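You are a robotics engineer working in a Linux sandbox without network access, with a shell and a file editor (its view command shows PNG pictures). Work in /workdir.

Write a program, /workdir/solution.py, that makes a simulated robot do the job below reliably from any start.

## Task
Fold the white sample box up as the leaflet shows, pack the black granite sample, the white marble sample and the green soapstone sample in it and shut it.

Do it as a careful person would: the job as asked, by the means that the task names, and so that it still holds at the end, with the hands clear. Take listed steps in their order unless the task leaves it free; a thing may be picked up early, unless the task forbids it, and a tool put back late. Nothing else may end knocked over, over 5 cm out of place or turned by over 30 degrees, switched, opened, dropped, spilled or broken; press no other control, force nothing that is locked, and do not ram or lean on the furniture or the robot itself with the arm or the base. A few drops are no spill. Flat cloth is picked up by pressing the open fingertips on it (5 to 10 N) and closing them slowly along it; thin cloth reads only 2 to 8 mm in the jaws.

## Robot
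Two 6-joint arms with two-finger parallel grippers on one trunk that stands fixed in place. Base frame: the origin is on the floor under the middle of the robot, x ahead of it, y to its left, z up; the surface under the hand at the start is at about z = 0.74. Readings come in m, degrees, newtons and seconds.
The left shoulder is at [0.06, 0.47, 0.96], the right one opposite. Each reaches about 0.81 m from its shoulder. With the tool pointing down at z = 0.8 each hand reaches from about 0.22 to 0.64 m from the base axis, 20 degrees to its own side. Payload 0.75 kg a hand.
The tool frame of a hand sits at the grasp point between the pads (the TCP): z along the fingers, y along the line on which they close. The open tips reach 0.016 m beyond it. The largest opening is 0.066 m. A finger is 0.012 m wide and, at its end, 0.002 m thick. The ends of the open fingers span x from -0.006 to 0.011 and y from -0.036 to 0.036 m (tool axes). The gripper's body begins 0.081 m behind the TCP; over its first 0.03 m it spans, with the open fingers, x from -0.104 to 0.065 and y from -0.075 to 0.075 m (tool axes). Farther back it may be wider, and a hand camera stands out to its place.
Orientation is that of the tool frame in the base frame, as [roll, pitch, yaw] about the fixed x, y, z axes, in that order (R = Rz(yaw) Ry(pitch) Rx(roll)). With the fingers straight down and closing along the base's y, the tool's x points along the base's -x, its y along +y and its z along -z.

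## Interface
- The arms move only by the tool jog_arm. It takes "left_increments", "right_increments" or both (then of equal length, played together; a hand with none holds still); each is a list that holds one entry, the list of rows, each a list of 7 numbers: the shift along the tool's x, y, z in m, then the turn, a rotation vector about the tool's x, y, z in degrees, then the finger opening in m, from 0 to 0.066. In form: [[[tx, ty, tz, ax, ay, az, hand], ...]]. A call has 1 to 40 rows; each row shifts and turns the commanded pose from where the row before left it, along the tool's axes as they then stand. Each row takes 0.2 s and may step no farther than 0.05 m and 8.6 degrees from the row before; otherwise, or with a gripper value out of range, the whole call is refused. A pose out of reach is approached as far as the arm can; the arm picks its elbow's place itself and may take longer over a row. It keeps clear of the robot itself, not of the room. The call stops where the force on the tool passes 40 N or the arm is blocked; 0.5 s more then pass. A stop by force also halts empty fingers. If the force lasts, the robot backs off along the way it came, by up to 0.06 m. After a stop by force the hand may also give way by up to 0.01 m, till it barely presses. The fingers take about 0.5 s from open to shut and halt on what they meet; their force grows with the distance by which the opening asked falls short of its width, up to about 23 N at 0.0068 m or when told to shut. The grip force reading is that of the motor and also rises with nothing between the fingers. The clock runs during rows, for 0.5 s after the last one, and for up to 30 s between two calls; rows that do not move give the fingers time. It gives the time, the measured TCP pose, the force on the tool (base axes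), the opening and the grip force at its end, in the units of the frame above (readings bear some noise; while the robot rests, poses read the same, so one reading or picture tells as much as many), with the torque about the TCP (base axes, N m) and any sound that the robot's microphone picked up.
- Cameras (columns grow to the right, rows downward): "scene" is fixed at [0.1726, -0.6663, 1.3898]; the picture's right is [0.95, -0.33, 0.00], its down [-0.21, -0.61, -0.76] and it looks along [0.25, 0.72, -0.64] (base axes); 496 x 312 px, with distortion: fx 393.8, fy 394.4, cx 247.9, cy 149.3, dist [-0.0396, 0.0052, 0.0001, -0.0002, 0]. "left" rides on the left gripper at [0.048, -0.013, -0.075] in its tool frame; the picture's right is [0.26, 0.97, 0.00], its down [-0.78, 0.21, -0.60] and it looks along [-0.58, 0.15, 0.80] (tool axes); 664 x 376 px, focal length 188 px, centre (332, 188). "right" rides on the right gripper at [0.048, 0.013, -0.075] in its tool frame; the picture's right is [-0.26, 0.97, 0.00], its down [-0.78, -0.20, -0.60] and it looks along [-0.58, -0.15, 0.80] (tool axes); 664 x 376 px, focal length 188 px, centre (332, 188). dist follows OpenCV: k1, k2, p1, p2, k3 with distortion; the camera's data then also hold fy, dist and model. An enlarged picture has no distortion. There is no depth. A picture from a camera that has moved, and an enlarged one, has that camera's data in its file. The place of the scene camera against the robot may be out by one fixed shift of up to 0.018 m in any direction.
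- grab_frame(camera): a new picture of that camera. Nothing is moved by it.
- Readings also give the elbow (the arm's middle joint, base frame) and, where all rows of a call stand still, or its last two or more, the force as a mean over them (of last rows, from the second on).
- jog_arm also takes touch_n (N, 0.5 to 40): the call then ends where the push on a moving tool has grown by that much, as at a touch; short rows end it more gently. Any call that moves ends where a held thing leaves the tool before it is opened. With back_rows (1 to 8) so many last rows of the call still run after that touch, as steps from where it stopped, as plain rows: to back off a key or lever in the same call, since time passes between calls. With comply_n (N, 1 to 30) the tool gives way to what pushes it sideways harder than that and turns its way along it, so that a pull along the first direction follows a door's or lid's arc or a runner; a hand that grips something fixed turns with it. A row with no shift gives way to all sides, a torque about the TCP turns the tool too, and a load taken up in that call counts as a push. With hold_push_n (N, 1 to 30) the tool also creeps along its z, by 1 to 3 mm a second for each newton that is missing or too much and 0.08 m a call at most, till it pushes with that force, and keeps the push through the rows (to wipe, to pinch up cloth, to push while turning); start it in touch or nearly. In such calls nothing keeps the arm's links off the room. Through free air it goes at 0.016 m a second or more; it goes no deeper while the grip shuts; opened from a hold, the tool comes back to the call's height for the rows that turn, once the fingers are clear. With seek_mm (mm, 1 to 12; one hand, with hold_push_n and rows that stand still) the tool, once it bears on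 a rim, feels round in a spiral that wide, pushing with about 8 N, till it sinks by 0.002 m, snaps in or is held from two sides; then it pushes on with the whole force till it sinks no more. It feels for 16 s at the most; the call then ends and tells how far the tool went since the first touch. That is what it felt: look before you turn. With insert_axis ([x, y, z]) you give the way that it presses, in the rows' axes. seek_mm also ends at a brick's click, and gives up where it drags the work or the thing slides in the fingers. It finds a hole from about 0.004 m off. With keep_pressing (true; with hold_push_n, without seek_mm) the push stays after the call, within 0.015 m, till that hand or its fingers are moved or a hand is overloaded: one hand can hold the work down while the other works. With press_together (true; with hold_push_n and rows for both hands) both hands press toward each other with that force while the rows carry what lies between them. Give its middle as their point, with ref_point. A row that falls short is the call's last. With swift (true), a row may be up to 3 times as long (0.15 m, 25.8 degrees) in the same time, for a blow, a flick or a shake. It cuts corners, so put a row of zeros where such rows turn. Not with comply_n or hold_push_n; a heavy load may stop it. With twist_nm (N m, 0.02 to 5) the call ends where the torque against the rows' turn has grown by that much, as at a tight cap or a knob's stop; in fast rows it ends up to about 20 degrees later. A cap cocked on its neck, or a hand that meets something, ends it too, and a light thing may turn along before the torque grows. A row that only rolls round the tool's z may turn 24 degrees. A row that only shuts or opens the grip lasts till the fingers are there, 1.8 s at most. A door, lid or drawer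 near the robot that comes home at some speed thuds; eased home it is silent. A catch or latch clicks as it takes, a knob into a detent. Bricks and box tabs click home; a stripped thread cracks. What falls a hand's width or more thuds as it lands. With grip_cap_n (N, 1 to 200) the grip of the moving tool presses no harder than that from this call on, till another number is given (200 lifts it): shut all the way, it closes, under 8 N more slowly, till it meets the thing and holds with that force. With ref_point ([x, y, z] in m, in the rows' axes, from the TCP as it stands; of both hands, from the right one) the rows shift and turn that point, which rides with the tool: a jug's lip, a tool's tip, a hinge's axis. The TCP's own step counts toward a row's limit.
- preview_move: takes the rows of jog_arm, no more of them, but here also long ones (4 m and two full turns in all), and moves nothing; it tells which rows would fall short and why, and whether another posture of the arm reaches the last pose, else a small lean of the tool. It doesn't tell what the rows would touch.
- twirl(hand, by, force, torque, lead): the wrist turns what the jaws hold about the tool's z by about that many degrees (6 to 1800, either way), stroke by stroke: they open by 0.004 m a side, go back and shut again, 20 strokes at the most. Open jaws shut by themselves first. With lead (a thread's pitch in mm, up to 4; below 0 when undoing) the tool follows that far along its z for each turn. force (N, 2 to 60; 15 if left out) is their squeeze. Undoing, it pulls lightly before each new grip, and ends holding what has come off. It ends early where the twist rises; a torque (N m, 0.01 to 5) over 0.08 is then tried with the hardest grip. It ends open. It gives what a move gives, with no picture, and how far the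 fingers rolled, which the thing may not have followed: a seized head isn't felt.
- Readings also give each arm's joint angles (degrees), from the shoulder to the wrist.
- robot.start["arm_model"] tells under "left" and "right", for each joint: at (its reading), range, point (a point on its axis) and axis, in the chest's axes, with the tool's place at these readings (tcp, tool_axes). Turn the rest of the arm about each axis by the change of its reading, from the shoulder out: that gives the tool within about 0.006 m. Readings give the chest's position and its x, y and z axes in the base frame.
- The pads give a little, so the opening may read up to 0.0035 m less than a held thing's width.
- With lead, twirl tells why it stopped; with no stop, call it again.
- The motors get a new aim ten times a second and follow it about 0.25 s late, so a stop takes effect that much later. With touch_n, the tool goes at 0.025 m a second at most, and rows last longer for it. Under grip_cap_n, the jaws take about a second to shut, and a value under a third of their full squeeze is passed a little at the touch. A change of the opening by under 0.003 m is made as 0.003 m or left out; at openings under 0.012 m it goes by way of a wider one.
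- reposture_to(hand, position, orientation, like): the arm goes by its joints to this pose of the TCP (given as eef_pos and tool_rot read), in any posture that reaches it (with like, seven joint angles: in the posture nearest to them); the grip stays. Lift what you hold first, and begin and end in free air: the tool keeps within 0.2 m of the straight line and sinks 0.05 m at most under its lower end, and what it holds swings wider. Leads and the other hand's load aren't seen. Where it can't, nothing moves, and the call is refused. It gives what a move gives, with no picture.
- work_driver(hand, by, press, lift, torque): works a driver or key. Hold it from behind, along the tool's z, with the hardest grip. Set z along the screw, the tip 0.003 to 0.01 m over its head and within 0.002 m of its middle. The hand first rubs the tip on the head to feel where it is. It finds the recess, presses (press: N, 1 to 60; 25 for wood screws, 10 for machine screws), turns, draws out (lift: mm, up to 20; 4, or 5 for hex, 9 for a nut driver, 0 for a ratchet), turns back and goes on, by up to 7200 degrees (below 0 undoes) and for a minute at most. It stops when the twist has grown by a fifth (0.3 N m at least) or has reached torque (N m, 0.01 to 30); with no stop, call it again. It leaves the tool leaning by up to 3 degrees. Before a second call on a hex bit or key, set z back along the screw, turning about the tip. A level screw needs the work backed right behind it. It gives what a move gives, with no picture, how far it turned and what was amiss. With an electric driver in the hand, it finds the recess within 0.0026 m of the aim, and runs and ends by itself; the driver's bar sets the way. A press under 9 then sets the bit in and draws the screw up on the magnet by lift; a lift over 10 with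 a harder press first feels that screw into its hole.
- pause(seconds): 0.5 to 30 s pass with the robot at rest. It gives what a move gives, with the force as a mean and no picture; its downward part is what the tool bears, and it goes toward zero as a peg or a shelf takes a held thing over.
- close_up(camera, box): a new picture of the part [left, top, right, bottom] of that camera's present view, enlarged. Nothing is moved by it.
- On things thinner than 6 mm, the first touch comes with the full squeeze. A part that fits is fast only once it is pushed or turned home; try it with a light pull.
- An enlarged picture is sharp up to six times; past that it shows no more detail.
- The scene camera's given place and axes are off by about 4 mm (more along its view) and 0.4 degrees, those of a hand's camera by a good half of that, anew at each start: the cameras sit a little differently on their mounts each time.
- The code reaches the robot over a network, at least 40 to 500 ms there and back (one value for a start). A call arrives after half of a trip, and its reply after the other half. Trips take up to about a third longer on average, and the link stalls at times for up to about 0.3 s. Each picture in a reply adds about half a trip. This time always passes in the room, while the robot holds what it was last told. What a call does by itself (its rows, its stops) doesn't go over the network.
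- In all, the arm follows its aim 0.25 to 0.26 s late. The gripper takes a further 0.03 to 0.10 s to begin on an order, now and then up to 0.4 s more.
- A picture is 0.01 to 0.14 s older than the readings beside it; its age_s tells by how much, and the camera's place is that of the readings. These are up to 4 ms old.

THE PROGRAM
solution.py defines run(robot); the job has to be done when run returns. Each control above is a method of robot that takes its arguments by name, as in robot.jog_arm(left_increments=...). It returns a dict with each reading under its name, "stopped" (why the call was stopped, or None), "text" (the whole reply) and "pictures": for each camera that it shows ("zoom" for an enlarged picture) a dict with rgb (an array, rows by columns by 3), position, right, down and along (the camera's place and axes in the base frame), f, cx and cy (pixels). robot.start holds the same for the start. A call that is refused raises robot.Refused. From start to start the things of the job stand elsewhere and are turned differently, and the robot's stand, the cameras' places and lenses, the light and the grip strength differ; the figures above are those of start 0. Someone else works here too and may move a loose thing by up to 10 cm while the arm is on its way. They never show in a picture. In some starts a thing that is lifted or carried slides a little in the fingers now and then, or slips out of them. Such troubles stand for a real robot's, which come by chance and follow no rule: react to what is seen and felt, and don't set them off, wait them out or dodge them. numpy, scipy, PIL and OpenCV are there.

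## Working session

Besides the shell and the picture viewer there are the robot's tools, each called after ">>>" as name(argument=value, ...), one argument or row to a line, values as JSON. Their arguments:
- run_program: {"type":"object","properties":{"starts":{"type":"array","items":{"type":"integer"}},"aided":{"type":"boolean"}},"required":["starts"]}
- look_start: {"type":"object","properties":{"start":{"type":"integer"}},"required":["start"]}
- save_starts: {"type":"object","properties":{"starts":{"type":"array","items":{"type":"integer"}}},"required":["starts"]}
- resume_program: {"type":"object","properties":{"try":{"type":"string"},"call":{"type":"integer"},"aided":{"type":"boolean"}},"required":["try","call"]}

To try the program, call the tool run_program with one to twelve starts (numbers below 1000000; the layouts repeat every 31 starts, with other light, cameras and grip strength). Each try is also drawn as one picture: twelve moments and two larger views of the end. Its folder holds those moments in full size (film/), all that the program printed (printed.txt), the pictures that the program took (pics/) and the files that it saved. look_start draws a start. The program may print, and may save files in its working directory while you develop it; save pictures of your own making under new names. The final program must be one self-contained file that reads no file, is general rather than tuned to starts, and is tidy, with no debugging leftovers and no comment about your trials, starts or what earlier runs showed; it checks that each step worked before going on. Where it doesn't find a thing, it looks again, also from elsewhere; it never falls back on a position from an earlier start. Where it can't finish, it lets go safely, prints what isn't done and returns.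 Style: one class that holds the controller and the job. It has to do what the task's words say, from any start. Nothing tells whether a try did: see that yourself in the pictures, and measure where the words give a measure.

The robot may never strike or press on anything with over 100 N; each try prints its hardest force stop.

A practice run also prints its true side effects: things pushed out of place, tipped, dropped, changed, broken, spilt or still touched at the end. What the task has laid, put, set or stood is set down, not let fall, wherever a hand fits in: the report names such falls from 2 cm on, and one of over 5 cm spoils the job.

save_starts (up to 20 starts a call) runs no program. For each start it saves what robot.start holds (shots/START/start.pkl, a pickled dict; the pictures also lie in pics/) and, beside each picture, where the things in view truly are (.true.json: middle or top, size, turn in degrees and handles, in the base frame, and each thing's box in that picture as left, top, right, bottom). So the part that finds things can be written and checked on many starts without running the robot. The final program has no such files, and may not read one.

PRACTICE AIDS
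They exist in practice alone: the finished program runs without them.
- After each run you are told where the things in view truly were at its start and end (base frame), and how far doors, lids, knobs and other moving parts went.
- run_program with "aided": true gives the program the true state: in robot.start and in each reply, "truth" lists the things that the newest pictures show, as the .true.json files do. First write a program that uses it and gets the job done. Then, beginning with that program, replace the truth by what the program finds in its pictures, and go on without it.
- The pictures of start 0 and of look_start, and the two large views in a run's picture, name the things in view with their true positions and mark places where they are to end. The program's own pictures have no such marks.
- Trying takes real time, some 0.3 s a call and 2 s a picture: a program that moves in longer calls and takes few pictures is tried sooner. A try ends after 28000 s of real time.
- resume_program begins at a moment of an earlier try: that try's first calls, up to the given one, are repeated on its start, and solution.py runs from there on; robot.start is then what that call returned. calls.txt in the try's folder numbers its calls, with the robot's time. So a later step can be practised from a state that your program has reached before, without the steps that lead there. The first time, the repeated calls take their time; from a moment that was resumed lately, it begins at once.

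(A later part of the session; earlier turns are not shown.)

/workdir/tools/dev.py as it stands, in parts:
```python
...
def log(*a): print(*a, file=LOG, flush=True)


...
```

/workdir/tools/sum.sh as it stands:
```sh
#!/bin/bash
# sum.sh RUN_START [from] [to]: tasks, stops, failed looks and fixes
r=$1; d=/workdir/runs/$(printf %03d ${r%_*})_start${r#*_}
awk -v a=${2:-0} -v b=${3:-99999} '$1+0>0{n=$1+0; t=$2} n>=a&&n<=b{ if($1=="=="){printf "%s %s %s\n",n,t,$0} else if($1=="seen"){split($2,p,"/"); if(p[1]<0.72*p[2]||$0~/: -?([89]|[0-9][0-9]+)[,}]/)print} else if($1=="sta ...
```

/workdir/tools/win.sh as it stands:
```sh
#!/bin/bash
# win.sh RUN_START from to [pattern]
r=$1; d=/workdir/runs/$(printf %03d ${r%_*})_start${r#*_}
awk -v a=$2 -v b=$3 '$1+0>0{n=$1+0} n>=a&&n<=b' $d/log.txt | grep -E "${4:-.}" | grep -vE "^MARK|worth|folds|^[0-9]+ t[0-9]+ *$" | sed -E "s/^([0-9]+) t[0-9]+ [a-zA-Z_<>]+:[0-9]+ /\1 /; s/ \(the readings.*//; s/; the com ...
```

>>> run_program(
  starts=[1,3,7,12,20,31],
  aided=true,
)

```text
start 1: the program ran to its end; ended at 1321 s after 486 calls; force stops 2, the hardest at 40 N; side effects: none; picture: runs/052_start1/film.png
truly, at the start (base frame, m): white sample box middle [0.432, 0.06, 0.741], turned 143.0 degrees; black granite sample middle [0.353, 0.415, 0.749], turned -112.0 degrees; white sample box inside top [0.431, 0.058, 0.743], turned 143.0 degrees; white marble sample middle [0.517, 0.371, 0.749], turned -106.0 degrees; green soapstone sample middle [0.342, -0.324, 0.749], turned -62.0 degrees; white sample box lid middle [0.322, -0.086, 0.741], turned to -0.0 degrees (shut 90.0, open 0.0); white sample box right front ear middle [0.384, 0.218, 0.741], turned to -0.0 degrees (shut 90.0, open 0.0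); white sample box lid flap middle [0.27, -0.154, 0.741], turned to 0.0 degrees (shut 90.0, open 0.0); white sample box right lid wing middle [0.221, -0.013, 0.741], turned to 0.0 degrees (shut 90.0, open 0.0); white sample box back wall middle [0.375, -0.015, 0.741], turned to -0.0 degrees (shut 90.0, open 0.0); white sample box right back ear middle [0.269, 0.066, 0.741], turned to 0.0 degrees (shut 90.0, open 0.0); white sample box right side middle [0.326, 0.141, 0.741], turned to 0.0 degrees (shut 90.0, open 0.0); white sample box inner wall middle [0.521, 0.176, 0.741], turned to 0.0 degrees (shut 90.0, open 0.0); white sample box wall top middle [0.505, 0.155, 0.741], turned to -0.0 degrees (shut 90.0, open 0.0); white sample box left lid wing middle [0.419, -0.163, 0.741], turned to 0.0 degrees (shut 90.0, open 0.0); white sample box front wall middle [0.49, 0.135, 0.741], turned to -0.0 degrees (shut 90.0, open 0.0)
truly, at the end (base frame, m): white sample box inside top [0.383, 0.055, 0.743], turned 178.0 degrees; white sample box wall top middle [0.385, 0.126, 0.786], turned to 92.3 degrees (shut 90.0, open 0.0); white sample box front wall middle [0.385, 0.129, 0.764], turned to 89.4 degrees (shut 90.0, open 0.0); white sample box inner wall middle [0.385, 0.122, 0.764], turned to 86.8 degrees (shut 90.0, open 0.0); white sample box lid middle [0.382, 0.05, 0.785], turned to 93.7 degrees (shut 90.0, open 0.0); white sample box right side middle [0.271, 0.061, 0.764], turned to 89.4 degrees (shut 90.0, open 0.0); white sample box right lid wing middle [0.277, 0.056, 0.768], turned to 93.6 degrees (shut 90.0, open 0.0); white sample box back wall middle [0.38, -0.015, 0.764], turned to 87.6 degrees (shut 90.0, open 0.0); white sample box left side middle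 [0.494, 0.054, 0.764], turned to 89.4 degrees (shut 90.0, open 0.0)
truly, parts that move: white sample box lid turns from 90 (shut) to 0 (open) degrees: -0 at the start, -1.5 to 93.7 on the way, 93.7 at the end; white sample box right front ear turns from 90 (shut) to 0 (open) degrees: -0 at the start, -22.7 to 145.7 on the way, 89.6 at the end; white sample box lid flap turns from 90 (shut) to 0 (open) degrees: 0 at the start, 0 to 123.6 on the way, 85.9 at the end; white sample box right lid wing turns from 90 (shut) to 0 (open) degrees: 0 at the start, 0 to 172 on the way, 93.6 at the end; white sample box back wall turns from 90 (shut) to 0 (open) degrees: -0 at the start, -0.3 to 90.7 on the way, 87.6 at the end; white sample box right back ear turns from 90 (shut) to 0 (open) degrees: 0 at the start, -22.9 to 172 on the way, 90.6 at the end; white sample box right side turns from 90 (shut) to 0 (open) degrees: 0 at the start, 0 to 143.3 on the way, 89.4 at the end; white sample box inner wall turns from 90 (shut) to 0 (open) degrees: 0 at the start, 0 to 102.2 on the way, 86.8 at the end
FIX 450 [ 2.6 -1.1 -0.5] {'top': -10, 'inner': 10}
FIX 482 [ 5.  -0.  -0.5] {'top': -10, 'inner': 10}
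The box is folded, packed and shut.

start 3: the program ran to its end; ended at 1008 s after 390 calls; force stops 6, the hardest at 40 N; side effects: none; picture: runs/052_start3/film.png
truly, at the start (base frame, m): white sample box middle [0.405, 0.0, 0.741], turned -9.0 degrees; black granite sample middle [0.312, 0.329, 0.749], turned -43.0 degrees; white sample box inside top [0.405, 0.001, 0.743], turned -9.0 degrees; white marble sample middle [0.494, 0.339, 0.749], turned -98.0 degrees; green soapstone sample middle [0.366, -0.353, 0.749], turned -104.0 degrees; white sample box lid flap middle [0.448, 0.264, 0.741], turned to 0.0 degrees (shut 90.0, open 0.0); white sample box lid middle [0.434, 0.181, 0.741], turned to 0.0 degrees (shut 90.0, open 0.0); white sample box left lid wing middle [0.312, 0.203, 0.741], turned to 0.0 degrees (shut 90.0, open 0.0); white sample box left front ear middle [0.257, -0.074, 0.741], turned to -0.0 degrees (shut 90.0, open 0.0); white sample box left side middle [0.272, 0.021, 0.741], turned to 0.0 degrees (shut 90.0, open 0.0); white sample box front wall middle [0.39, -0.093, 0.741], turned to -0.0 degrees (shut 90.0, open 0.0); white sample box wall top middle [0.386, -0.119, 0.741], turned to -0.0 degrees (shut 90.0, open 0.0); white sample box inner wall middle [0.382, -0.144, 0.741], turned to 0.0 degrees (shut 90.0, open 0.0); white sample box back wall middle [0.42, 0.093, 0.741], turned to -0.0 degrees (shut 90.0, open 0.0); white sample box left back ear middle [0.288, 0.114, 0.741], turned to 0.0 degrees (shut 90.0, open 0.0); leaflet middle [0.698, 0.13, 0.873], turned -97.0 degrees
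truly, at the end (base frame, m): white sample box middle [0.387, -0.032, 0.742], turned 17.0 degrees; black granite sample middle [0.312, 0.329, 0.749], turned -43.0 degrees; white sample box inside top [0.386, -0.031, 0.743], turned 17.0 degrees; white marble sample middle [0.494, 0.339, 0.749], turned -98.0 degrees; green soapstone sample middle [0.366, -0.353, 0.749], turned -104.0 degrees; white sample box lid flap middle [0.31, 0.224, 0.742], turned to 0.1 degrees (shut 90.0, open 0.0); white sample box left front ear middle [0.324, -0.128, 0.769], turned to 80.5 degrees (shut 90.0, open 0.0); white sample box lid middle [0.334, 0.143, 0.742], turned to 0.0 degrees (shut 90.0, open 0.0); white sample box right lid wing middle [0.452, 0.181, 0.742], turned to 0.1 degrees (shut 90.0, open 0.0); white sample box wall top middle [0.415, -0.127, 0.781], turned to 36.9 degrees (shut 90.0, open 0.0); white sample box inner wall middle [0.41, -0.109, 0.795], turned to 62.0 degrees (shut 90.0, open 0.0); white sample box front wall middle [0.411, -0.114, 0.759], turned to 52.5 degrees (shut 90.0, open 0.0); white sample box left lid wing middle [0.214, 0.11, 0.742], turned to 1.2 degrees (shut 90.0, open 0.0); white sample box left side middle [0.276, -0.066, 0.764], turned to 80.1 degrees (shut 90.0, open 0.0); white sample box back wall middle [0.36, 0.058, 0.742], turned to -0.0 degrees (shut 90.0, open 0.0); white sample box right back ear middle [0.457, 0.059, 0.771], turned to 91.6 degrees (shut 90.0, open 0.0)
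truly, parts that move: white sample box lid flap turns from 90 (shut) to 0 (open) degrees: 0 at the start, 0 to 0.1 on the way, 0.1 at the end; white sample box lid turns from 90 (shut) to 0 (open) degrees: 0 at the start, -0.1 to 0.1 on the way, 0 at the end; white sample box left lid wing turns from 90 (shut) to 0 (open) degrees: 0 at the start, 0 to 1.2 on the way, 1.2 at the end; white sample box left front ear turns from 90 (shut) to 0 (open) degrees: -0 at the start, -36.9 to 156.2 on the way, 80.5 at the end; white sample box left side turns from 90 (shut) to 0 (open) degrees: 0 at the start, 0 to 148.1 on the way, 80.1 at the end; white sample box front wall turns from 90 (shut) to 0 (open) degrees: -0 at the start, -0.1 to 92.1 on the way, 52.5 at the end; white sample box wall top turns from 90 (shut) to 0 (open) degrees: -0 at the start, -0 to 72.7 on the way, 36.9 at the end; white sample box inner wall turns from 90 (shut) to 0 (open) degrees: 0 at the start, 0 to 111.3 on the way, 62 at the end
FIX 270 [-0.8  3.8 -0. ] {'top': 14, 'inner': -11}
FIX 326 [3.1 2.5 0.7] {'sideL': 10}
Not done: lock the front wall, fold the wings and the flap, pack the samples, shut the lid (failed to tuck the inner wall down).

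start 7: the program ran to its end; ended at 1304 s after 504 calls; force stops 2, the hardest at 40 N; side effects: none; picture: runs/052_start7/film.png
truly, at the start (base frame, m): white sample box middle [0.368, 0.106, 0.741], turned 146.0 degrees; black granite sample middle [0.489, 0.392, 0.749], turned 154.0 degrees; white sample box inside top [0.367, 0.104, 0.743], turned 146.0 degrees; white marble sample middle [0.349, 0.346, 0.749], turned -96.0 degrees; green soapstone sample middle [0.317, -0.328, 0.749], turned 23.0 degrees; white sample box back wall middle [0.314, 0.028, 0.741], turned to -0.0 degrees (shut 90.0, open 0.0); white sample box left back ear middle [0.425, -0.047, 0.741], turned to 0.0 degrees (shut 90.0, open 0.0); white sample box lid middle [0.264, -0.045, 0.741], turned to -0.0 degrees (shut 90.0, open 0.0); white sample box left lid wing middle [0.365, -0.118, 0.741], turned to 0.0 degrees (shut 90.0, open 0.0); white sample box left side middle [0.478, 0.03, 0.741], turned to 0.0 degrees (shut 90.0, open 0.0); white sample box lid flap middle [0.216, -0.115, 0.741], turned to 0.0 degrees (shut 90.0, open 0.0); white sample box front wall middle [0.421, 0.184, 0.741], turned to -0.0 degrees (shut 90.0, open 0.0); white sample box right front ear middle [0.312, 0.261, 0.741], turned to -0.0 degrees (shut 90.0, open 0.0); white sample box right side middle [0.257, 0.182, 0.741], turned to 0.0 degrees (shut 90.0, open 0.0); white sample box left front ear middle [0.533, 0.11, 0.741], turned to -0.0 degrees (shut 90.0, open 0.0); white sample box wall top middle [0.436, 0.205, 0.741], turned to -0.0 degrees (shut 90.0, open 0.0)
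truly, at the end (base frame, m): white sample box inside top [0.39, 0.052, 0.743], turned 178.0 degrees; white sample box wall top middle [0.392, 0.122, 0.787], turned to 90.5 degrees (shut 90.0, open 0.0); white sample box front wall middle [0.392, 0.126, 0.764], turned to 89.3 degrees (shut 90.0, open 0.0); white sample box inner wall middle [0.392, 0.119, 0.764], turned to 88.6 degrees (shut 90.0, open 0.0); white sample box lid middle [0.389, 0.047, 0.786], turned to 93.1 degrees (shut 90.0, open 0.0); white sample box right lid wing middle [0.283, 0.053, 0.769], turned to 92.8 degrees (shut 90.0, open 0.0); white sample box right side middle [0.278, 0.057, 0.764], turned to 89.6 degrees (shut 90.0, open 0.0); white sample box back wall middle [0.387, -0.019, 0.764], turned to 87.3 degrees (shut 90.0, open 0.0); white sample box left side middle [0.501, 0.05, 0.764], turned to 89.5 degrees (shut 90.0, open 0.0)
truly, parts that move: white sample box back wall turns from 90 (shut) to 0 (open) degrees: -0 at the start, -0.3 to 90.7 on the way, 87.3 at the end; white sample box left back ear turns from 90 (shut) to 0 (open) degrees: 0 at the start, -44.6 to 172 on the way, 90.1 at the end; white sample box lid turns from 90 (shut) to 0 (open) degrees: -0 at the start, -1.5 to 93.1 on the way, 93.1 at the end; white sample box left lid wing turns from 90 (shut) to 0 (open) degrees: 0 at the start, 0 to 162.7 on the way, 87.6 at the end; white sample box left side turns from 90 (shut) to 0 (open) degrees: 0 at the start, 0 to 152.2 on the way, 89.5 at the end; white sample box lid flap turns from 90 (shut) to 0 (open) degrees: 0 at the start, 0 to 129.3 on the way, 86.4 at the end; white sample box front wall turns from 90 (shut) to 0 (open) degrees: -0 at the start,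 -3.8 to 93 on the way, 89.3 at the end; white sample box right front ear turns from 90 (shut) to 0 (open) degrees: -0 at the start, -44.5 to 159.1 on the way, 89.6 at the end
FIX 500 [-1.1  2.9  0.3] {'top': -9}
The box is folded, packed and shut.

start 12: the program ran to its end; ended at 1368 s after 564 calls; force stops 2, the hardest at 40 N; side effects: none; picture: runs/052_start12/film.png
truly, at the start (base frame, m): white sample box middle [0.39, 0.095, 0.741], turned 156.0 degrees; black granite sample middle [0.523, 0.269, 0.749], turned -42.0 degrees; white sample box inside top [0.389, 0.093, 0.743], turned 156.0 degrees; white marble sample middle [0.372, 0.442, 0.749], turned 45.0 degrees; green soapstone sample middle [0.37, -0.454, 0.749], turned 88.0 degrees; white sample box back wall middle [0.352, 0.008, 0.741], turned to -0.0 degrees (shut 90.0, open 0.0); white sample box lid middle [0.317, -0.073, 0.741], turned to -0.0 degrees (shut 90.0, open 0.0); white sample box left lid wing middle [0.429, -0.126, 0.741], turned to 0.0 degrees (shut 90.0, open 0.0); white sample box left back ear middle [0.475, -0.045, 0.741], turned to 0.0 degrees (shut 90.0, open 0.0); white sample box lid flap middle [0.283, -0.151, 0.741], turned to 0.0 degrees (shut 90.0, open 0.0); white sample box right lid wing middle [0.202, -0.026, 0.741], turned to 0.0 degrees (shut 90.0, open 0.0); white sample box right back ear middle [0.23, 0.063, 0.741], turned to 0.0 degrees (shut 90.0, open 0.0); white sample box left side middle [0.513, 0.041, 0.741], turned to 0.0 degrees (shut 90.0, open 0.0); white sample box inner wall middle [0.448, 0.228, 0.741], turned to 0.0 degrees (shut 90.0, open 0.0); white sample box right side middle [0.267, 0.148, 0.741],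 turned to 0.0 degrees (shut 90.0, open 0.0); white sample box wall top middle [0.438, 0.205, 0.741], turned to -0.0 degrees (shut 90.0, open 0.0)
truly, at the end (base frame, m): white sample box middle [0.383, 0.249, 0.741], turned -163.0 degrees; black granite sample middle [0.39, 0.224, 0.752], turned 15.0 degrees; white sample box inside top [0.384, 0.247, 0.743], turned -163.0 degrees; white marble sample middle [0.45, 0.24, 0.752], turned 14.0 degrees; green soapstone sample middle [0.332, 0.204, 0.752], turned -163.0 degrees; white sample box wall top middle [0.364, 0.314, 0.787], turned to 88.4 degrees (shut 90.0, open 0.0); white sample box front wall middle [0.363, 0.318, 0.764], turned to 89.3 degrees (shut 90.0, open 0.0); white sample box right side middle [0.276, 0.217, 0.764], turned to 89.1 degrees (shut 90.0, open 0.0); white sample box left side middle [0.49, 0.281, 0.764], turned to 89.1 degrees (shut 90.0, open 0.0); white sample box right back ear middle [0.32, 0.159, 0.764], turned to 91.4 degrees (shut 90.0, open 0.0); white sample box right lid wing middle [0.319, 0.091, 0.839], turned to 91.4 degrees (shut 90.0, open 0.0); white sample box back wall middle [0.408, 0.165, 0.758], turned to 46.2 degrees (shut 90.0, open 0.0); white sample box lid middle [0.425, 0.11, 0.826], turned to 4.8 degrees (shut 90.0, open 0.0); white sample box left back ear middle [0.485, 0.208, 0.764], turned to 90.5 degrees (shut 90.0, open 0.0); white sample box lid flap middle [0.434, 0.079, 0.893], turned to 68.6 degrees (shut 90.0, open 0.0); white sample box left lid wing middle [0.523, 0.151, 0.839], turned to 94.2 degrees (shut 90.0, open 0.0)
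truly, parts that move: white sample box back wall turns from 90 (shut) to 0 (open) degrees: -0 at the start, -0.2 to 91.2 on the way, 46.2 at the end; white sample box lid turns from 90 (shut) to 0 (open) degrees: -0 at the start, -1.6 to 15.6 on the way, 4.8 at the end; white sample box left lid wing turns from 90 (shut) to 0 (open) degrees: 0 at the start, 0 to 172 on the way, 94.2 at the end; white sample box left back ear turns from 90 (shut) to 0 (open) degrees: 0 at the start, -41.6 to 172 on the way, 90.5 at the end; white sample box lid flap turns from 90 (shut) to 0 (open) degrees: 0 at the start, 0 to 133.5 on the way, 68.6 at the end; white sample box right lid wing turns from 90 (shut) to 0 (open) degrees: 0 at the start, 0 to 172 on the way, 91.4 at the end; white sample box right back ear turns from 90 (shut) to 0 (open) degrees: 0 at the start, -41.7 to 172 on the way, 91.4 at the end; white sample box left side turns from 90 (shut) to 0 (open) degrees: 0 at the start, 0 to 151.3 on the way, 89.1 at the end
Not done: shut the lid (failed to shut the lid).

start 20: the program ran to its end; ended at 1160 s after 425 calls; force stops 2, the hardest at 40 N; side effects: none; picture: runs/052_start20/film.png
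truly, at the start (base frame, m): white sample box middle [0.396, 0.148, 0.741], turned 177.0 degrees; black granite sample middle [0.333, 0.367, 0.749], turned -150.0 degrees; white sample box inside top [0.396, 0.146, 0.743], turned 177.0 degrees; white marble sample middle [0.608, 0.275, 0.749], turned 126.0 degrees; green soapstone sample middle [0.339, -0.402, 0.749], turned -141.0 degrees; white sample box lid middle [0.387, -0.036, 0.741], turned to -0.0 degrees (shut 90.0, open 0.0); white sample box right lid wing middle [0.263, -0.033, 0.741], turned to 0.0 degrees (shut 90.0, open 0.0); white sample box lid flap middle [0.383, -0.12, 0.741], turned to 0.0 degrees (shut 90.0, open 0.0); white sample box back wall middle [0.391, 0.053, 0.741], turned to -0.0 degrees (shut 90.0, open 0.0); white sample box inner wall middle [0.402, 0.293, 0.741], turned to 0.0 degrees (shut 90.0, open 0.0); white sample box wall top middle [0.401, 0.268, 0.741], turned to -0.0 degrees (shut 90.0, open 0.0); white sample box right back ear middle [0.257, 0.06, 0.741], turned to 0.0 degrees (shut 90.0, open 0.0); white sample box front wall middle [0.4, 0.242, 0.741], turned to -0.0 degrees (shut 90.0, open 0.0); white sample box left lid wing middle [0.511, -0.044, 0.741], turned to 0.0 degrees (shut 90.0, open 0.0); white sample box left front ear middle [0.534, 0.238, 0.741], turned to -0.0 degrees (shut 90.0, open 0.0); white sample box left back ear middle [0.525, 0.048, 0.741], turned to 0.0 degrees (shut 90.0, open 0.0)
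truly, at the end (base frame, m): white sample box middle [0.4, 0.047, 0.742], turned 163.0 degrees; black granite sample middle [0.333, 0.367, 0.749], turned -150.0 degrees; white sample box inside top [0.4, 0.046, 0.743], turned 163.0 degrees; white marble sample middle [0.608, 0.275, 0.749], turned 126.0 degrees; green soapstone sample middle [0.339, -0.402, 0.749], turned -141.0 degrees; white sample box lid flap middle [0.323, -0.209, 0.742], turned to 0.0 degrees (shut 90.0, open 0.0); white sample box right front ear middle [0.338, 0.142, 0.768], turned to 81.0 degrees (shut 90.0, open 0.0); white sample box inner wall middle [0.423, 0.124, 0.792], turned to 69.8 degrees (shut 90.0, open 0.0); white sample box front wall middle [0.425, 0.13, 0.759], turned to 51.3 degrees (shut 90.0, open 0.0); white sample box lid middle [0.348, -0.128, 0.741], turned to 0.0 degrees (shut 90.0, open 0.0); white sample box left lid wing middle [0.466, -0.166, 0.742], turned to 0.4 degrees (shut 90.0, open 0.0); white sample box right side middle [0.29, 0.08, 0.764], turned to 82.1 degrees (shut 90.0, open 0.0); white sample box right lid wing middle [0.228, -0.095, 0.742], turned to 1.2 degrees (shut 90.0, open 0.0); white sample box left front ear middle [0.505, 0.092, 0.768], turned to 81.6 degrees (shut 90.0, open 0.0); white sample box back wall middle [0.373, -0.043, 0.742], turned to -0.0 degrees (shut 90.0, open 0.0); white sample box left back ear middle [0.467, -0.043, 0.768], turned to 91.9 degrees (shut 90.0, open 0.0)
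truly, parts that move: white sample box lid turns from 90 (shut) to 0 (open) degrees: -0 at the start, -0.1 to 0.2 on the way, 0 at the end; white sample box right lid wing turns from 90 (shut) to 0 (open) degrees: 0 at the start, 0 to 1.2 on the way, 1.2 at the end; white sample box lid flap turns from 90 (shut) to 0 (open) degrees: 0 at the start, 0 to 0 on the way, 0 at the end; white sample box back wall turns from 90 (shut) to 0 (open) degrees: -0 at the start, -0.3 to 0.4 on the way, -0 at the end; white sample box inner wall turns from 90 (shut) to 0 (open) degrees: 0 at the start, 0 to 121.5 on the way, 69.8 at the end; white sample box wall top turns from 90 (shut) to 0 (open) degrees: -0 at the start, -0 to 69.4 on the way, 36.2 at the end; white sample box right back ear turns from 90 (shut) to 0 (open) degrees: 0 at the start, -46.6 to 172 on the way, 92.6 at the end; white sample box front wall turns from 90 (shut) to 0 (open) degrees: -0 at the start, -1.1 to 92 on the way, 51.3 at the end
FIX 265 [-5.1  5.2  0.1] {'top': 18, 'inner': -11}
FIX 303 [-2.6  5.1 -0.6] {'top': 20, 'inner': -15}
FIX 341 [-2.6  6.   0.2] {'top': 20, 'inner': -16}
FIX 379 [-2.8  5.3  0.5] {'top': 19, 'inner': -15}
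FIX 417 [-3.   5.6  0.5] {'top': 19, 'inner': -16}
Not done: lock the front wall, fold the wings and the flap, pack the samples, shut the lid (failed to tuck the inner wall down).

start 31: the program ran to its end; ended at 984 s after 376 calls; force stops 1, the hardest at 40 N; side effects: none; picture: runs/052_start31/film.png
truly, at the start (base frame, m): white sample box middle [0.371, 0.058, 0.741], turned -141.0 degrees; black granite sample middle [0.372, 0.325, 0.749], turned -87.0 degrees; white sample box inside top [0.372, 0.057, 0.743], turned -141.0 degrees; white marble sample middle [0.488, 0.417, 0.749], turned -115.0 degrees; green soapstone sample middle [0.522, -0.314, 0.749], turned -177.0 degrees; white sample box right back ear middle [0.326, -0.099, 0.741], turned to 0.0 degrees (shut 90.0, open 0.0); white sample box back wall middle [0.431, -0.015, 0.741], turned to -0.0 degrees (shut 90.0, open 0.0); white sample box right side middle [0.267, -0.026, 0.741], turned to 0.0 degrees (shut 90.0, open 0.0); white sample box right lid wing middle [0.392, -0.164, 0.741], turned to 0.0 degrees (shut 90.0, open 0.0); white sample box lid middle [0.487, -0.084, 0.741], turned to -0.0 degrees (shut 90.0, open 0.0); white sample box right front ear middle [0.206, 0.049, 0.741], turned to -0.0 degrees (shut 90.0, open 0.0); white sample box front wall middle [0.312, 0.132, 0.741], turned to -0.0 degrees (shut 90.0, open 0.0); white sample box lid flap middle [0.54, -0.15, 0.741], turned to 0.0 degrees (shut 90.0, open 0.0); white sample box left front ear middle [0.414, 0.218, 0.741], turned to -0.0 degrees (shut 90.0, open 0.0); white sample box wall top middle [0.295, 0.152, 0.741], turned to -0.0 degrees (shut 90.0, open 0.0); white sample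 box left back ear middle [0.534, 0.07, 0.741], turned to 0.0 degrees (shut 90.0, open 0.0)
truly, at the end (base frame, m): white sample box middle [0.389, 0.045, 0.742], turned 170.0 degrees; black granite sample middle [0.372, 0.325, 0.749], turned -87.0 degrees; white sample box inside top [0.388, 0.043, 0.743], turned 170.0 degrees; white marble sample middle [0.488, 0.417, 0.749], turned -115.0 degrees; green soapstone sample middle [0.522, -0.314, 0.749], turned -177.0 degrees; white sample box lid flap middle [0.341, -0.219, 0.742], turned to 0.0 degrees (shut 90.0, open 0.0); white sample box inner wall middle [0.403, 0.123, 0.791], turned to 71.6 degrees (shut 90.0, open 0.0); white sample box right front ear middle [0.316, 0.131, 0.767], turned to 81.8 degrees (shut 90.0, open 0.0); white sample box lid middle [0.356, -0.136, 0.742], turned to 0.0 degrees (shut 90.0, open 0.0); white sample box front wall middle [0.404, 0.129, 0.759], turned to 50.7 degrees (shut 90.0, open 0.0); white sample box left lid wing middle [0.478, -0.16, 0.742], turned to 0.1 degrees (shut 90.0, open 0.0); white sample box right lid wing middle [0.234, -0.117, 0.742], turned to 0.1 degrees (shut 90.0, open 0.0); white sample box right side middle [0.276, 0.065, 0.764], turned to 83.3 degrees (shut 90.0, open 0.0); white sample box left front ear middle [0.487, 0.101, 0.768], turned to 81.0 degrees (shut 90.0, open 0.0); white sample box back wall middle [0.372, -0.048, 0.742], turned to -0.0 degrees (shut 90.0, open 0.0); white sample box left back ear middle [0.465, -0.038, 0.768], turned to 91.2 degrees (shut 90.0, open 0.0)
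truly, parts that move: white sample box right back ear turns from 90 (shut) to 0 (open) degrees: 0 at the start, -46 to 172 on the way, 92.2 at the end; white sample box back wall turns from 90 (shut) to 0 (open) degrees: -0 at the start, -0.2 to 0.3 on the way, -0 at the end; white sample box right side turns from 90 (shut) to 0 (open) degrees: 0 at the start, 0 to 150.9 on the way, 83.3 at the end; white sample box right lid wing turns from 90 (shut) to 0 (open) degrees: 0 at the start, 0 to 0.1 on the way, 0.1 at the end; white sample box lid turns from 90 (shut) to 0 (open) degrees: -0 at the start, -0 to 0.1 on the way, 0 at the end; white sample box right front ear turns from 90 (shut) to 0 (open) degrees: -0 at the start, -46.1 to 158 on the way, 81.8 at the end; white sample box front wall turns from 90 (shut) to 0 (open) degrees: -0 at the start, -0.1 to 94.1 on the way, 50.7 at the end; white sample box lid flap turns from 90 (shut) to 0 (open) degrees: 0 at the start, 0 to 0 on the way, 0 at the end
FIX 228 [-4.4  0.9  0.1] {'top': 16, 'inner': -15}
FIX 265 [-5.9  3.5 -0.3] {'top': 19, 'inner': -17}
FIX 302 [-4.6  1.9  0.1] {'top': 19, 'inner': -17}
FIX 340 [-5.2  2.9 -0.5] {'top': 20, 'inner': -17}
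FIX 368 [-5.6 -0.7 -0.2] {'top': 20, 'inner': -18}
Not done: lock the front wall, fold the wings and the flap, pack the samples, shut the lid (failed to tuck the inner wall down).
```

```bash
cd /workdir; for s in 3 20 31; do echo "--- $s"; n=$(awk '$1+0>0{n=$1+0} /== tuck the inner wall down 0/{print n; exit}' runs/052_start$s/log.txt); m=$(awk '$1+0>0{n=$1+0} /== tuck the inner wall down 1/{print n; exit}' runs/052_start$s/log.txt); bash tools/win.sh 52_$s $((n+1)) $m "^[0-9]+ (tuck|nudge|squeeze)|choose|!!" | cut -c1-150 | head -24; done
```

```text
--- 3
 choose left [ 0 -27 1 0] room 7.4 
 choose left [ 0 27 -1 5] room 8.6 
 choose right (0, -18, -1) room 9.6 
256 nudge R tip -6,-63,6 miss -2,4,-2 F 2,2,-1 g19.6 inner=96.8 box 383,-57,11 !! right r2 held thing left the tool
257 nudge R tip -6,-66,7 miss -2,1,-2 F 1,1,0 g12.0 front=89.7 top=69.9 inner=107.0 box 383,-56,11 !! right r3 held thing left the tool
--- 20
 choose right [ 0 27 -1 0] room 8.9 
 choose right [ 0 -18 1 5] room 9.9 
 choose left (-20, 9, 1) room 11.2 
252 nudge L tip -15,-68,6 miss 1,-1,-3 F -5,3,1 g12.3 front=89.8 top=67.4 inner=109.2 box 392,52,167 !! left r2 held thing left the tool
--- 31
 choose right [ 0 27 1 5] room 10.3 
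 choose right [ 0 -18 -1 5] room 9.2 
 choose left (-20, 9, 1) room 10.4 
213 nudge L tip -15,-66,6 miss 1,1,-2 F 2,-2,1 g20.0 top=64.1 inner=101.4 box 384,52,175 !! left r2 held thing left the tool
214 nudge L tip -16,-67,6 miss -0,0,-2 F 1,-2,0 g12.4 inner=111.8 box 384,50,174 !! left r2 held thing left the tool
```

```bash
cd /workdir && w(){ awk -v a=$2 -v b=$3 '$1+0>0{n=$1+0} n>=a&&n<=b && $1+0>0' runs/052_start$1/log.txt | sed -E "s/^([0-9]+) t[0-9]+ [a-zA-Z_<>]+:[0-9]+ /\1 /; s/ \(the readings.*//; s/; the commanded.*//; s/front ear/fe/g; s/back ear/be/g; s/stopped in row//" | cut -c1-150; }; w 3 250 266; echo; w 20 245 258; echo; w 31 208 216
```

```text
250 set_up right 
251 tuck R tip -3,-163,54 miss 1,2,1 F 0,-0,3 g43.9 
252 tuck R tip -8,-64,58 miss -3,3,-3 F -11,-8,8 g43.7 front=90.7 top=35.7 inner=26.8 feR=104.7 feL=90.1 
253 tuck R tip -2,-71,14 miss 3,-5,0 F -2,1,5 g39.8 front=88.4 top=72.7 inner=91.9 sideR=87.8 feR=89.4 
254 tuck R tip -5,-66,6 miss -1,1,-2 F -11,-5,5 g36.1 top=70.8 
255 nudge R tip -5,-64,6 miss -1,3,-2 F 8,5,2 g28.3 inner=92.9 box 383,-55,11 
256 nudge R tip -6,-63,6 miss -2,4,-2 F 2,2,-1 g19.6 inner=96.8 box 383,-57,11 !!  2 (right hand): the held thing left the tool
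257 nudge R tip -6,-66,7 miss -2,1,-2 F 1,1,0 g12.0 front=89.7 top=69.9 inner=107.0 box 383,-56,11 !!  3 (right hand): the held thing left the tool
258 nudge R tip -6,-67,7 miss -2,1,-2 F 9,4,-6 g8.5 top=68.9 inner=111.2 box 382,-56,11 
259 nudge R tip -6,-67,6 miss -2,1,-0 F 1,1,13 g8.5 box 382,-55,11 
260 nudge R tip -6,-67,6 miss -2,1,-0 F -1,0,20 g8.5 
261 nudge R tip -6,-67,6 miss -1,1,-0 F -3,-2,27 g8.5 box 383,-55,11 
262 nudge R tip -6,-67,6 miss -2,1,-0 F 1,1,9 g8.5 
263 squeeze R tip -2,-53,8 miss 2,-6,0 F -12,-12,4 g63.7 front=64.8 top=37.8 inner=63.3 sideR=78.5 feR=84.2 box 382,-51,14 
264 squeeze R tip -5,-48,91 miss -1,-0,-6 F 0,-0,-6 g63.5 front=51.1 top=36.4 inner=61.3 sideR=72.6 feR=79.7 box 383,-51,14 
265 let_go L tip -110,1,5 miss -1,-0,-5 F 2,-11,-4 g3.0 box 383,-52,14 
266 set_gap L tip -111,-0,7 miss -1,-1,-2 F 2,-7,-2 g49.7 sideL=80.2 feL=79.4 box 390,-50,15 

245 set_up left 
246 tuck L tip -18,-162,55 miss -3,1,2 F -2,0,3 g44.1 
247 tuck L tip -13,-64,56 miss 3,3,-5 F 11,-8,7 g43.7 front=90.7 top=36.9 inner=29.2 feR=90.1 sideL=78.9 feL=96.0 
248 tuck L tip -18,-73,12 miss -2,-7,-1 F 11,-3,6 g40.3 front=89.7 top=69.4 inner=95.3 sideL=87.8 feL=90.7 
249 tuck L tip -16,-68,5 miss -0,-1,-2 F 12,-6,5 g36.4 front=88.4 top=67.6 inner=94.2 feL=89.4 
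250 nudge L tip -15,-66,5 miss 1,1,-2 F 2,-1,3 g28.7 box 392,52,167 
251 nudge L tip -14,-65,5 miss 1,2,-3 F -0,1,-0 g21.0 top=66.6 inner=97.7 box 392,53,168 
252 nudge L tip -15,-68,6 miss 1,-1,-3 F -5,3,1 g12.3 front=89.8 top=67.4 inner=109.2 box 392,52,167 !!  2 (left hand): the held thing left the tool
253 nudge L tip -15,-68,6 miss 1,-1,-3 F -14,9,-4 g8.4 inner=112.9 box 392,51,167 
254 nudge L tip -15,-68,5 miss 1,-1,-1 F -6,5,13 g8.4 
255 nudge L tip -15,-68,5 miss 1,-1,-1 F -2,1,19 g8.4 
256 nudge L tip -15,-68,5 miss 1,-1,-1 F 2,-2,24 g8.4 
257 nudge L tip -15,-68,5 miss 1,-1,-1 F 9,-6,8 g8.4 
258 squeeze L tip -20,-59,7 miss -4,-11,-1 F 13,-12,4 g63.7 front=63.2 top=37.3 inner=66.5 sideL=80.2 feL=83.2 box 392,50,166 

208 tuck L tip -16,-163,54 miss -0,-0,0 F 8,-2,2 g43.6 
209 tuck L tip -12,-66,56 miss 4,0,-5 F 10,-10,7 g43.2 front=90.7 top=36.6 inner=31.1 sideL=79.0 feL=96.0 
210 tuck L tip -18,-74,11 miss -3,-8,-3 F 8,-2,5 g39.8 top=67.4 inner=97.7 sideL=87.7 feL=91.1 
211 tuck L tip -16,-69,6 miss -0,-3,-1 F 9,-6,6 g36.0 front=89.2 top=65.3 inner=96.1 feL=90.0 
212 nudge L tip -15,-66,6 miss 1,0,-1 F 3,-1,2 g28.4 inner=97.2 box 384,51,174 
213 nudge L tip -15,-66,6 miss 1,1,-2 F 2,-2,1 g20.0 top=64.1 inner=101.4 box 384,52,175 !!  2 (left hand): the held thing left the tool
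214 nudge L tip -16,-67,6 miss -0,0,-2 F 1,-2,0 g12.4 inner=111.8 box 384,50,174 !!  2 (left hand): the held thing left the tool
215 nudge L tip -16,-68,6 miss -1,-0,-2 F -11,7,-4 g8.4 front=90.4 top=64.9 inner=114.9 box 384,49,173 
216 nudge L tip -16,-68,6 miss -1,-0,-1 F 3,-2,11 g8.4 box 384,49,174 
```

```bash
cd /workdir && cat > tools/w.sh <<'EOF'
#!/bin/bash
# w.sh RUN_START from to [regex]: compact call lines
r=$1; d=/workdir/runs/$(printf %03d ${r%_*})_start${r#*_}
awk -v a=$2 -v b=$3 '$1+0>0{n=$1+0} n>=a&&n<=b' $d/log.txt | grep -E "${4:-^[0-9]}" | grep -vE "^MARK|worth|^[0-9]+ t[0-9]+ *$" | sed -E "s/^([0-9]+) t[0-9]+ [a-zA-Z_<>]+:[0-9]+ /\1 /; s/ \(the readings.*//; s/; the commanded.*//; s/front ear/fe/g; s/back ear/be/g; s/stopped in row//; s/False False//; s/  */ /g; s/'//g" | cut -c1-${W:-150}
EOF
chmod +x tools/w.sh; for s in 1 7 12; do n=$(awk '$1+0>0{n=$1+0} /== tuck the inner wall down 0/{print n; exit}' runs/052_start$s/log.txt); tools/w.sh 52_$s $n $((n+60)) " tuck [LR]|tuck:[0-9]+ (tuck|squeeze)|nudge|choose .*\(|click" | head -19; echo; done
```

```text
 choose left (-20, 0, 1) room 14.8 
213 tuck L tip -21,-163,53 miss -1,-1,-1 F -3,-0,4 g43.9 
214 tuck L tip -18,-71,55 miss 2,-5,-5 F -5,-7,10 g43.7 front=91.5 top=29.5 inner=24.0 feR=109.3 sideL=77.4 feL=96.4 box 437,48,145 
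215 tuck L tip -24,-68,17 miss -4,-2,5 F 8,4,8 g40.9 front=90.3 top=97.9 inner=57.6 sideR=90.0 feR=89.8 sideL=90.4 feL=91.2 box 437,47,145 
216 tuck L tip -19,-61,3 miss 1,5,-3 F 18,-0,5 g36.4 top=97.1 inner=59.7 feL=89.6 box 437,48,145 
217 nudge L tip -19,-57,4 miss 1,9,-3 F 14,-0,2 g29.0 front=88.4 top=93.8 box 438,49,146 
218 nudge L tip -19,-59,4 miss 1,8,-4 F -20,5,-4 g22.9 top=89.7 inner=71.7 sideL=89.6 box 438,48,146 
219 nudge L tip -20,-65,4 miss 0,3,-4 F -9,1,-1 g12.2 front=89.5 top=77.3 inner=101.5 sideL=88.5 box 438,48,145 !! 2 (left hand): the held thing left 
220 nudge L tip -19,-66,6 miss 1,1,-3 F -1,-0,-5 g8.4 front=90.4 top=78.3 box 438,49,146 
221 nudge L tip -20,-66,5 miss 0,1,-2 F 10,-1,11 g8.5 
222 nudge L tip -20,-66,5 miss 0,1,-2 F -5,2,18 g8.5 
223 nudge L tip -20,-66,5 miss 0,1,-2 F -1,1,24 g8.5 top=79.4 
224 nudge L tip -20,-66,5 miss 0,1,-2 F 2,0,26 g8.5 !! heard: click, click
225 nudge L tip -20,-66,5 miss -0,1,-2 F 19,-1,6 g8.5 
226 squeeze L tip -23,-49,10 miss -3,-1,2 F 1,-1,1 g63.8 front=89.5 inner=99.6 box 438,48,146 
227 squeeze L tip -21,-49,92 miss -1,-1,-4 F 1,-1,-5 g63.8 box 438,48,145 

 choose left (-20, 0, 1) room 14.6 
245 tuck L tip -22,-164,53 miss -2,0,2 F 0,0,3 g43.7 
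246 tuck L tip -16,-66,56 miss 4,1,-4 F 12,-5,7 g43.4 front=91.3 top=38.6 inner=13.5 feR=107.0 sideL=77.2 feL=99.5 
247 tuck L tip -23,-68,18 miss -3,-3,5 F 3,4,7 g40.3 front=89.4 top=97.9 inner=58.6 feR=89.6 sideL=90.2 feL=89.6 
248 tuck L tip -21,-63,11 miss -1,4,4 F 13,1,6 g36.9 inner=60.0 
249 nudge L tip -21,-58,11 miss -1,9,4 F 2,1,4 g28.2 front=88.5 top=96.9 inner=57.7 box 432,50,147 
250 nudge L tip -22,-58,11 miss -2,9,6 F -8,3,6 g22.9 top=95.3 inner=63.6 
251 nudge L tip -22,-59,11 miss -2,8,7 F -6,2,6 g20.8 top=88.7 inner=73.3 sideL=89.0 
252 nudge L tip -22,-64,12 miss -2,3,7 F 4,-0,8 g8.4 front=90.4 top=70.9 inner=109.2 
253 nudge L tip -23,-64,11 miss -3,3,9 F -7,2,16 g8.4 
254 nudge L tip -23,-64,11 miss -3,3,9 F -6,2,23 g8.4 top=72.1 inner=108.1 
255 nudge L tip -22,-64,11 miss -2,4,8 F 2,1,26 g8.4 top=73.5 inner=106.8 
256 nudge L tip -22,-64,11 miss -2,3,8 F -7,3,13 g8.4 
257 squeeze L tip -22,-50,7 miss -2,-3,3 F 15,-3,2 g63.5 front=89.5 top=76.1 inner=102.7 
258 squeeze L tip -19,-50,86 miss 1,-2,-6 F 0,-1,-6 g63.5 top=77.0 box 432,49,147 
== click the tabs home 0
268 press_tabs L tip 4,-67,47 miss 4,-0,-1 F 5,0,8 g0.0 top=80.6 inner=98.3 !! heard: click, click
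269 press_tabs L tip 1,-67,76 miss 1,-0,-2 F 0,-0,-5 g0.0 box 431,49,146 

 choose left (-20, 0, 1) room 14.6 
213 tuck L tip -19,-160,54 miss 1,4,2 F -0,0,4 g43.9 
214 tuck L tip -14,-63,58 miss 6,4,-2 F 6,-10,7 g43.6 front=91.4 top=31.4 inner=31.8 feR=107.8 sideL=78.2 feL=96.1 
215 tuck L tip -20,-68,12 miss 0,-2,-0 F 8,-5,4 g40.3 front=88.5 top=94.5 inner=61.5 feR=89.5 sideL=89.6 feL=89.5 
216 tuck L tip -19,-64,6 miss 1,2,-1 F 7,-7,3 g36.7 top=96.1 
217 nudge L tip -18,-63,5 miss 2,4,-2 F -10,13,-2 g28.4 box 402,8,182 
218 nudge L tip -18,-63,5 miss 2,4,-3 F -7,10,0 g23.4 top=90.6 inner=70.3 
219 nudge L tip -19,-68,5 miss 1,-1,-3 F 3,-4,-0 g11.2 front=89.8 top=69.6 inner=108.7 sideL=88.6 box 402,7,182 !! 2 (left hand): the held thing left 
220 nudge L tip -22,-67,10 miss -2,0,2 F 2,-3,-5 g8.6 top=70.8 back=0.9 sideR=90.3 box 404,6,181 tilt2 
221 nudge L tip -22,-67,6 miss -2,0,-0 F -1,0,6 g8.6 box 404,6,181 
222 nudge L tip -22,-67,5 miss -2,1,-2 F 3,-5,9 g8.6 back=-0.1 
223 nudge L tip -22,-67,5 miss -2,1,-2 F 1,-2,16 g8.6 top=71.9 box 404,5,181 
224 nudge L tip -22,-67,5 miss -2,1,-2 F 1,-3,20 g8.6 top=72.9 inner=107.3 
225 nudge L tip -21,-67,5 miss -1,0,-2 F 9,-10,1 g8.6 box 404,6,181 
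226 squeeze L tip -22,-45,13 miss -2,2,5 F 8,-13,2 g63.7 top=74.3 inner=104.4 
227 squeeze L tip -20,-49,92 miss -0,-1,-5 F -1,2,-5 g63.7 
== click the tabs home 0
237 press_tabs L tip 2,-70,49 miss 2,-3,1 F 4,-3,10 g0.0 top=80.7 inner=98.3 sideR=88.7 box 404,5,181 !! heard: click, click
238 press_tabs L tip -1,-69,76 miss -1,-2,-2 F 0,1,-4 g0.0 
```

```bash
cd /workdir && tools/w.sh 52_3 246 249; tools/w.sh 52_20 241 243;  tools/w.sh 52_31 203 206; tools/w.sh 52_12 205 211 "choose|clamp"; for s in 3 20 31; do awk '/== tuck the inner wall down 1/,0' runs/052_start$s/log.txt | grep -E "choose" | sed 's/False False//' | tr '\n' ';' | tr -s ' ' | cut -c1-500; echo; done
```

```text
246 clamp L tip -109,-3,7 miss 2,1,-3 F -3,11,5 g59.6 box 384,-54,12 
247 clamp L tip -112,-1,6 miss -0,3,-4 F 0,-2,0 g2.8 front=41.8 sideL=92.0 feL=88.8 box 383,-53,12 
248 clamp L tip -111,-2,4 miss 0,2,-3 F -3,9,23 g3.0 box 382,-54,12 
249 travel R tip -5,-163,88 miss -0,2,-0 F 1,1,2 g43.9 
241 clamp R tip 113,-2,10 miss 2,2,-0 F 3,12,3 g60.2 
242 clamp R tip 110,-4,10 miss -2,0,0 F 0,4,3 g2.8 front=42.7 sideR=92.0 feR=88.8 box 392,50,166 
243 clamp R tip 110,-3,5 miss -2,2,-1 F -3,-9,19 g2.1 
203 clamp R tip 112,-4,11 miss 0,0,2 F 5,11,4 g59.6 
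204 clamp R tip 109,-4,11 miss -2,-0,1 F 3,7,3 g2.0 front=43.6 sideR=92.0 feR=89.9 box 384,50,174 
205 clamp R tip 109,-5,11 miss -2,-1,5 F -1,0,24 g2.0 
206 travel L tip -14,-162,88 miss 1,1,-1 F 9,-2,1 g43.6 
207 set_up right 
208 clamp R tip 113,-4,12 miss 2,0,1 F 6,6,4 g60.5 
209 clamp R tip 110,-4,11 miss -1,-0,1 F 2,4,1 g1.8 sideR=89.3 feR=85.7 box 402,6,181 
210 clamp R tip 110,-4,11 miss -2,0,5 F -2,2,30 g1.8 
 choose left (-20, 0, 1) room 14.6 
 choose left [ 0 -27 1 0] room 11.2 ; choose left [ 0 18 -1 0] room 10.0 ; choose right (20, 0, -1) room 7.1 ; choose left [ 0 -27 1 0] room 11.8 ; choose left [ 0 18 -1 0] room 9.7 ; choose right (20, 0, -1) room 6.9 ; choose left [ 0 -27 1 0] room 12.2 ; choose left [ 0 18 -1 0] room 12.7 ; choose right (20, 0, -1) room 4.8 ; choose left [ 0 -27 1 0] room 12.3 ; choose left [ 0 18 -1 0] room 12.8 ; choose right (20, 0, -1) room 6.8 ;

 choose right [ 0 27 -1 0] room 9.4 ; choose right [ 0 -27 1 0] room 8.4 ; choose left (-20, 0, 1) room 15.5 ; choose right [ 0 27 -1 0] room 9.1 ; choose right [ 0 -27 1 0] room 9.6 ; choose left (-20, 0, 1) room 15.1 ; choose right [ 0 27 1 0] room 13.0 ; choose right [ 0 -27 -1 0] room 9.7 ; choose left (-20, 0, 1) room 14.5 ; choose right [ 0 27 -1 0] room 12.0 ; choose right [ 0 -27 1 0] room 7.9 ; choose left (-20, 0, 1) room 14.1 ;

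 choose right [ 0 27 1 0] room 6.9 ; choose right [ 0 -27 -1 5] room 8.2 ; choose left (0, 18, 1) room 10.4 ; choose right [ 0 27 1 0] room 11.5 ; choose right [ 0 -27 -1 5] room 7.8 ; choose left (0, 18, 1) room 11.4 ; choose right [ 0 27 -1 0] room 10.8 ; choose right [ 0 -18 1 5] room 7.9 ; choose left (0, 18, 1) room 7.0 ; choose right [ 0 27 -1 0] room 10.6 ; choose right [ 0 -27 1 5] room 7.3 ; choose left (0, 18, 1) room 10.8 ;
```

```bash
cd /workdir && n=$(awk '$1+0>0{n=$1+0} /== lift the lid 0/{print n; exit}' runs/052_start12/log.txt); bash tools/sum.sh 52_12 236 | cut -c1-400; tools/w.sh 52_12 $((n+1)) $((n+42)) "^[0-9]|choose|UPSET|==|folds"
```

```text
237 press_tabs L tip 2,-70,49 miss 2,-3,1 F 4,-3,10 g0.0 top=80.7 inner=98.3 sideR=88.7 box 404,5,181 !! heard: click, click
240 t589 == place the box 0; 241 t591 wingL 0; 267 t668 wingR 0; 294 t736 flap 0; 325 t812 == place the box 0; 326 t814 == pack the black granite sample 0;
 stone err [0.5 1. 0. ] 0
 stone err [ 5. 24.5 0. ] -8
344 t861 == pack the white marble sample 0;
 stone err [ 2.5 -0.5 0. ] 0
360 t895 == pack the green soapstone sample 0;
 seen 1/3 v53 [ 1.7 -1.8 -0.1] {}
 stone err [3. 0. 0.] 1
 stone err [ 2. -0.5 0. ] 0
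376 t928 == lift the lid 0; 390 t960 == shut the lid 0;
 seen 0/8 v58 [ 1.7 -0.5 -0.3] {top: -7, inner: 7}
 seen 1/23 v59 [ 8.3 -64.4 -10.4] {top: -7, inner: 7, back: 4, lid: 67}
424 t1042 == shut the lid 1;
 seen 4/29 v61 [ -1. -12.9 -0.8] {top: -7, inner: 7, lid: 4}
 seen 6/35 v64 [ 5.7 -47.2 -5.9] {top: -6, inner: 6, back: 3, lid: 64, flap: -36}
463 t1130 == shut the lid 2;
 seen 12/24 v66 [ -3.3 -13.4 -1. ] {top: -6, inner: 6, lid: 5, flap: -3}
 seen 27/37 v67 [ 1.5 -26.6 -1.5] {top: -6, inner: 6, lid: 59, flap: -36}
494 t1197 == shut the lid 3;
 seen 17/18 v70 [ -0.1 -21.8 -1.3] {top: -6, inner: 6, lid: 58, flap: -30, back earR: 3}
 seen 75/200 v71 [ 6.2 -53.9 -1.1] {top: -6, inner: 6, back: 4, lid: 11, back earR: 3, wingR: -3}
 seen 82/200 v71 [ 6.2 -51.6 -0.8] {top: -6, inner: 6, lid: 8, wingR: -6}
525 t1264 == shut the lid 4;
 seen 16/20 v73 [ 0.5 -22.1 -1.9] {top: -6, inner: 6, lid: 60, flap: -3, back earR: 3}
END {front: 89.3, top: 88.4, back: 46.2, lid: 4.8, flap: 68.6, sideR: 89.1, back earR: 91.4, wingR: 91.4, sideL: 89.1, back earL: 90.5, wingL: 94.2} cpu 186
377 go 
 choose right (0, -36, 1, 0, 0.15) room 7.4 [ -0. -68. 48.] [ 0. 0. -10.]
378 travel R tip 83,337,218 miss -1,3,4 F -8,-4,1 g65.9 
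379 travel L tip -3,-70,63 miss -3,-2,-0 F -2,2,3 g0.0 
380 set_up L tip -3,-70,48 miss -3,-2,-0 F -4,6,23 g0.0 top=83.8 inner=95.2 
381 travel R tip 29,263,48 miss 2,-5,-1 F -2,-1,3 g40.0 top=87.7 inner=91.4 
382 set_up right 
383 lift_lid R tip 2,254,16 miss 2,-1,1 F 5,2,5 g40.0 
384 lift_lid R tip -0,255,16 miss -0,-1,0 F 4,2,5 g1.8 
385 lift_lid R tip 0,213,120 miss 0,0,-1 F 3,5,-1 g1.8 inner=90.6 lid=11.0 flap=61.1 box 404,6,181 tilt1 
386 lift_lid R tip 0,119,181 miss 0,2,-2 F 7,13,-3 g1.8 top=88.9 flap=56.8 box 404,6,181 
387 set_gap R tip -1,118,181 miss -1,1,-1 F 0,1,0 g40.0 back=15.4 lid=-1.6 
388 lift_lid R tip 27,95,207 miss 1,1,-3 F 4,12,-1 g40.0 
389 travel R tip -5,136,182 miss 2,-1,-4 F -6,-13,-2 g65.9 
390 look_over right 
 folds {front: 90, top: 82, inner: 97, back: 14, flap: 63, sideR: 90, feR: 90, beR: 92, wingR: 91, sideL: 89, feL: 90, beL: 91, wingL: 94}
== shut the lid 0
391 go 
 choose right [-0.1 -7.4 -6.7] room 9.6 [ 40. -68. 48.] [ 0. 2.1 -9.8]
392 let_go L tip -1,-71,101 miss -2,-4,-7 F 0,0,-4 g0.0 flap=62.3 
393 travel R tip 77,330,216 miss -7,-5,2 F -8,-4,1 g65.9 
394 travel R tip 85,334,214 miss 1,-1,0 F -7,-4,1 g65.9 
395 travel L tip 36,-69,64 miss -4,-1,1 F 1,0,2 g0.0 
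396 set_up L tip 39,-71,47 miss -1,-3,-1 F -3,4,24 g0.0 
397 travel R tip 3,270,16 miss 3,-5,-1 F 6,1,4 g0.0 
398 set_up right 
399 swing_lid R tip 0,237,16 miss 0,-3,-0 F 6,2,2 g0.0 
400 swing_lid R tip -27,62,89 miss -27,31,-4 F 7,22,6 g0.0 back=91.2 lid=6.8 flap=65.2 beL=104.7 box 408,12,184 
401 swing_lid L tip 39,-120,65 miss -1,-2,-3 F -6,7,-4 g0.0 back=90.3 lid=4.3 flap=66.2 box 406,47,190 
402 go R tip -6,30,89 miss -6,5,2 F 7,8,3 g0.0 lid=6.2 
403 go R tip -7,26,81 miss -7,6,2 F 7,10,4 g0.0 lid=7.8 beL=91.0 box 405,51,190 
404 go R tip -7,23,72 miss -7,7,1 F 7,9,4 g0.0 lid=6.5 box 404,56,190 
 choose left (-25, -32, -1) room 3.5 
405 travel L tip 19,-42,124 miss -3,-1,0 F 1,0,3 g46.1 back=85.9 lid=0.3 flap=63.4 box 401,67,191 
406 set_up left 
407 go L tip 22,-48,100 miss 1,4,4 F 2,2,6 g46.4 lid=2.2 flap=96.9 
408 go L tip 23,-48,91 miss 2,6,5 F 2,1,7 g46.4 lid=3.5 flap=114.3 
409 swing_lid R tip 18,77,28 miss -3,2,3 F 7,8,7 g0.0 back=43.1 lid=0.6 flap=68.9 box 405,89,190 
410 go L tip 23,-43,78 miss 2,3,-3 F 3,-8,2 g46.4 
411 go L tip 25,-32,82 miss 4,5,-2 F 3,-9,2 g46.4 
412 go L tip 26,-27,76 miss 4,3,-3 F 3,-7,2 g46.4 
413 go L tip 25,-32,64 miss 3,0,-8 F -4,9,-4 g46.4 
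414 go L tip 25,-34,60 miss 3,1,-7 F -5,8,-5 g46.4 
415 go L tip 22,-47,62 miss 0,-4,-8 F 3,-8,3 g57.2 
416 go L tip 22,-50,68 miss 0,-5,-7 F 5,-9,1 g57.2 box 405,90,190 
417 swing_lid L tip 23,-40,50 miss 1,-5,-10 F 3,-10,2 g30.2 box 406,90,190 
418 swing_lid L tip 24,-41,37 miss 2,-6,-14 F -4,10,-5 g30.2 
```

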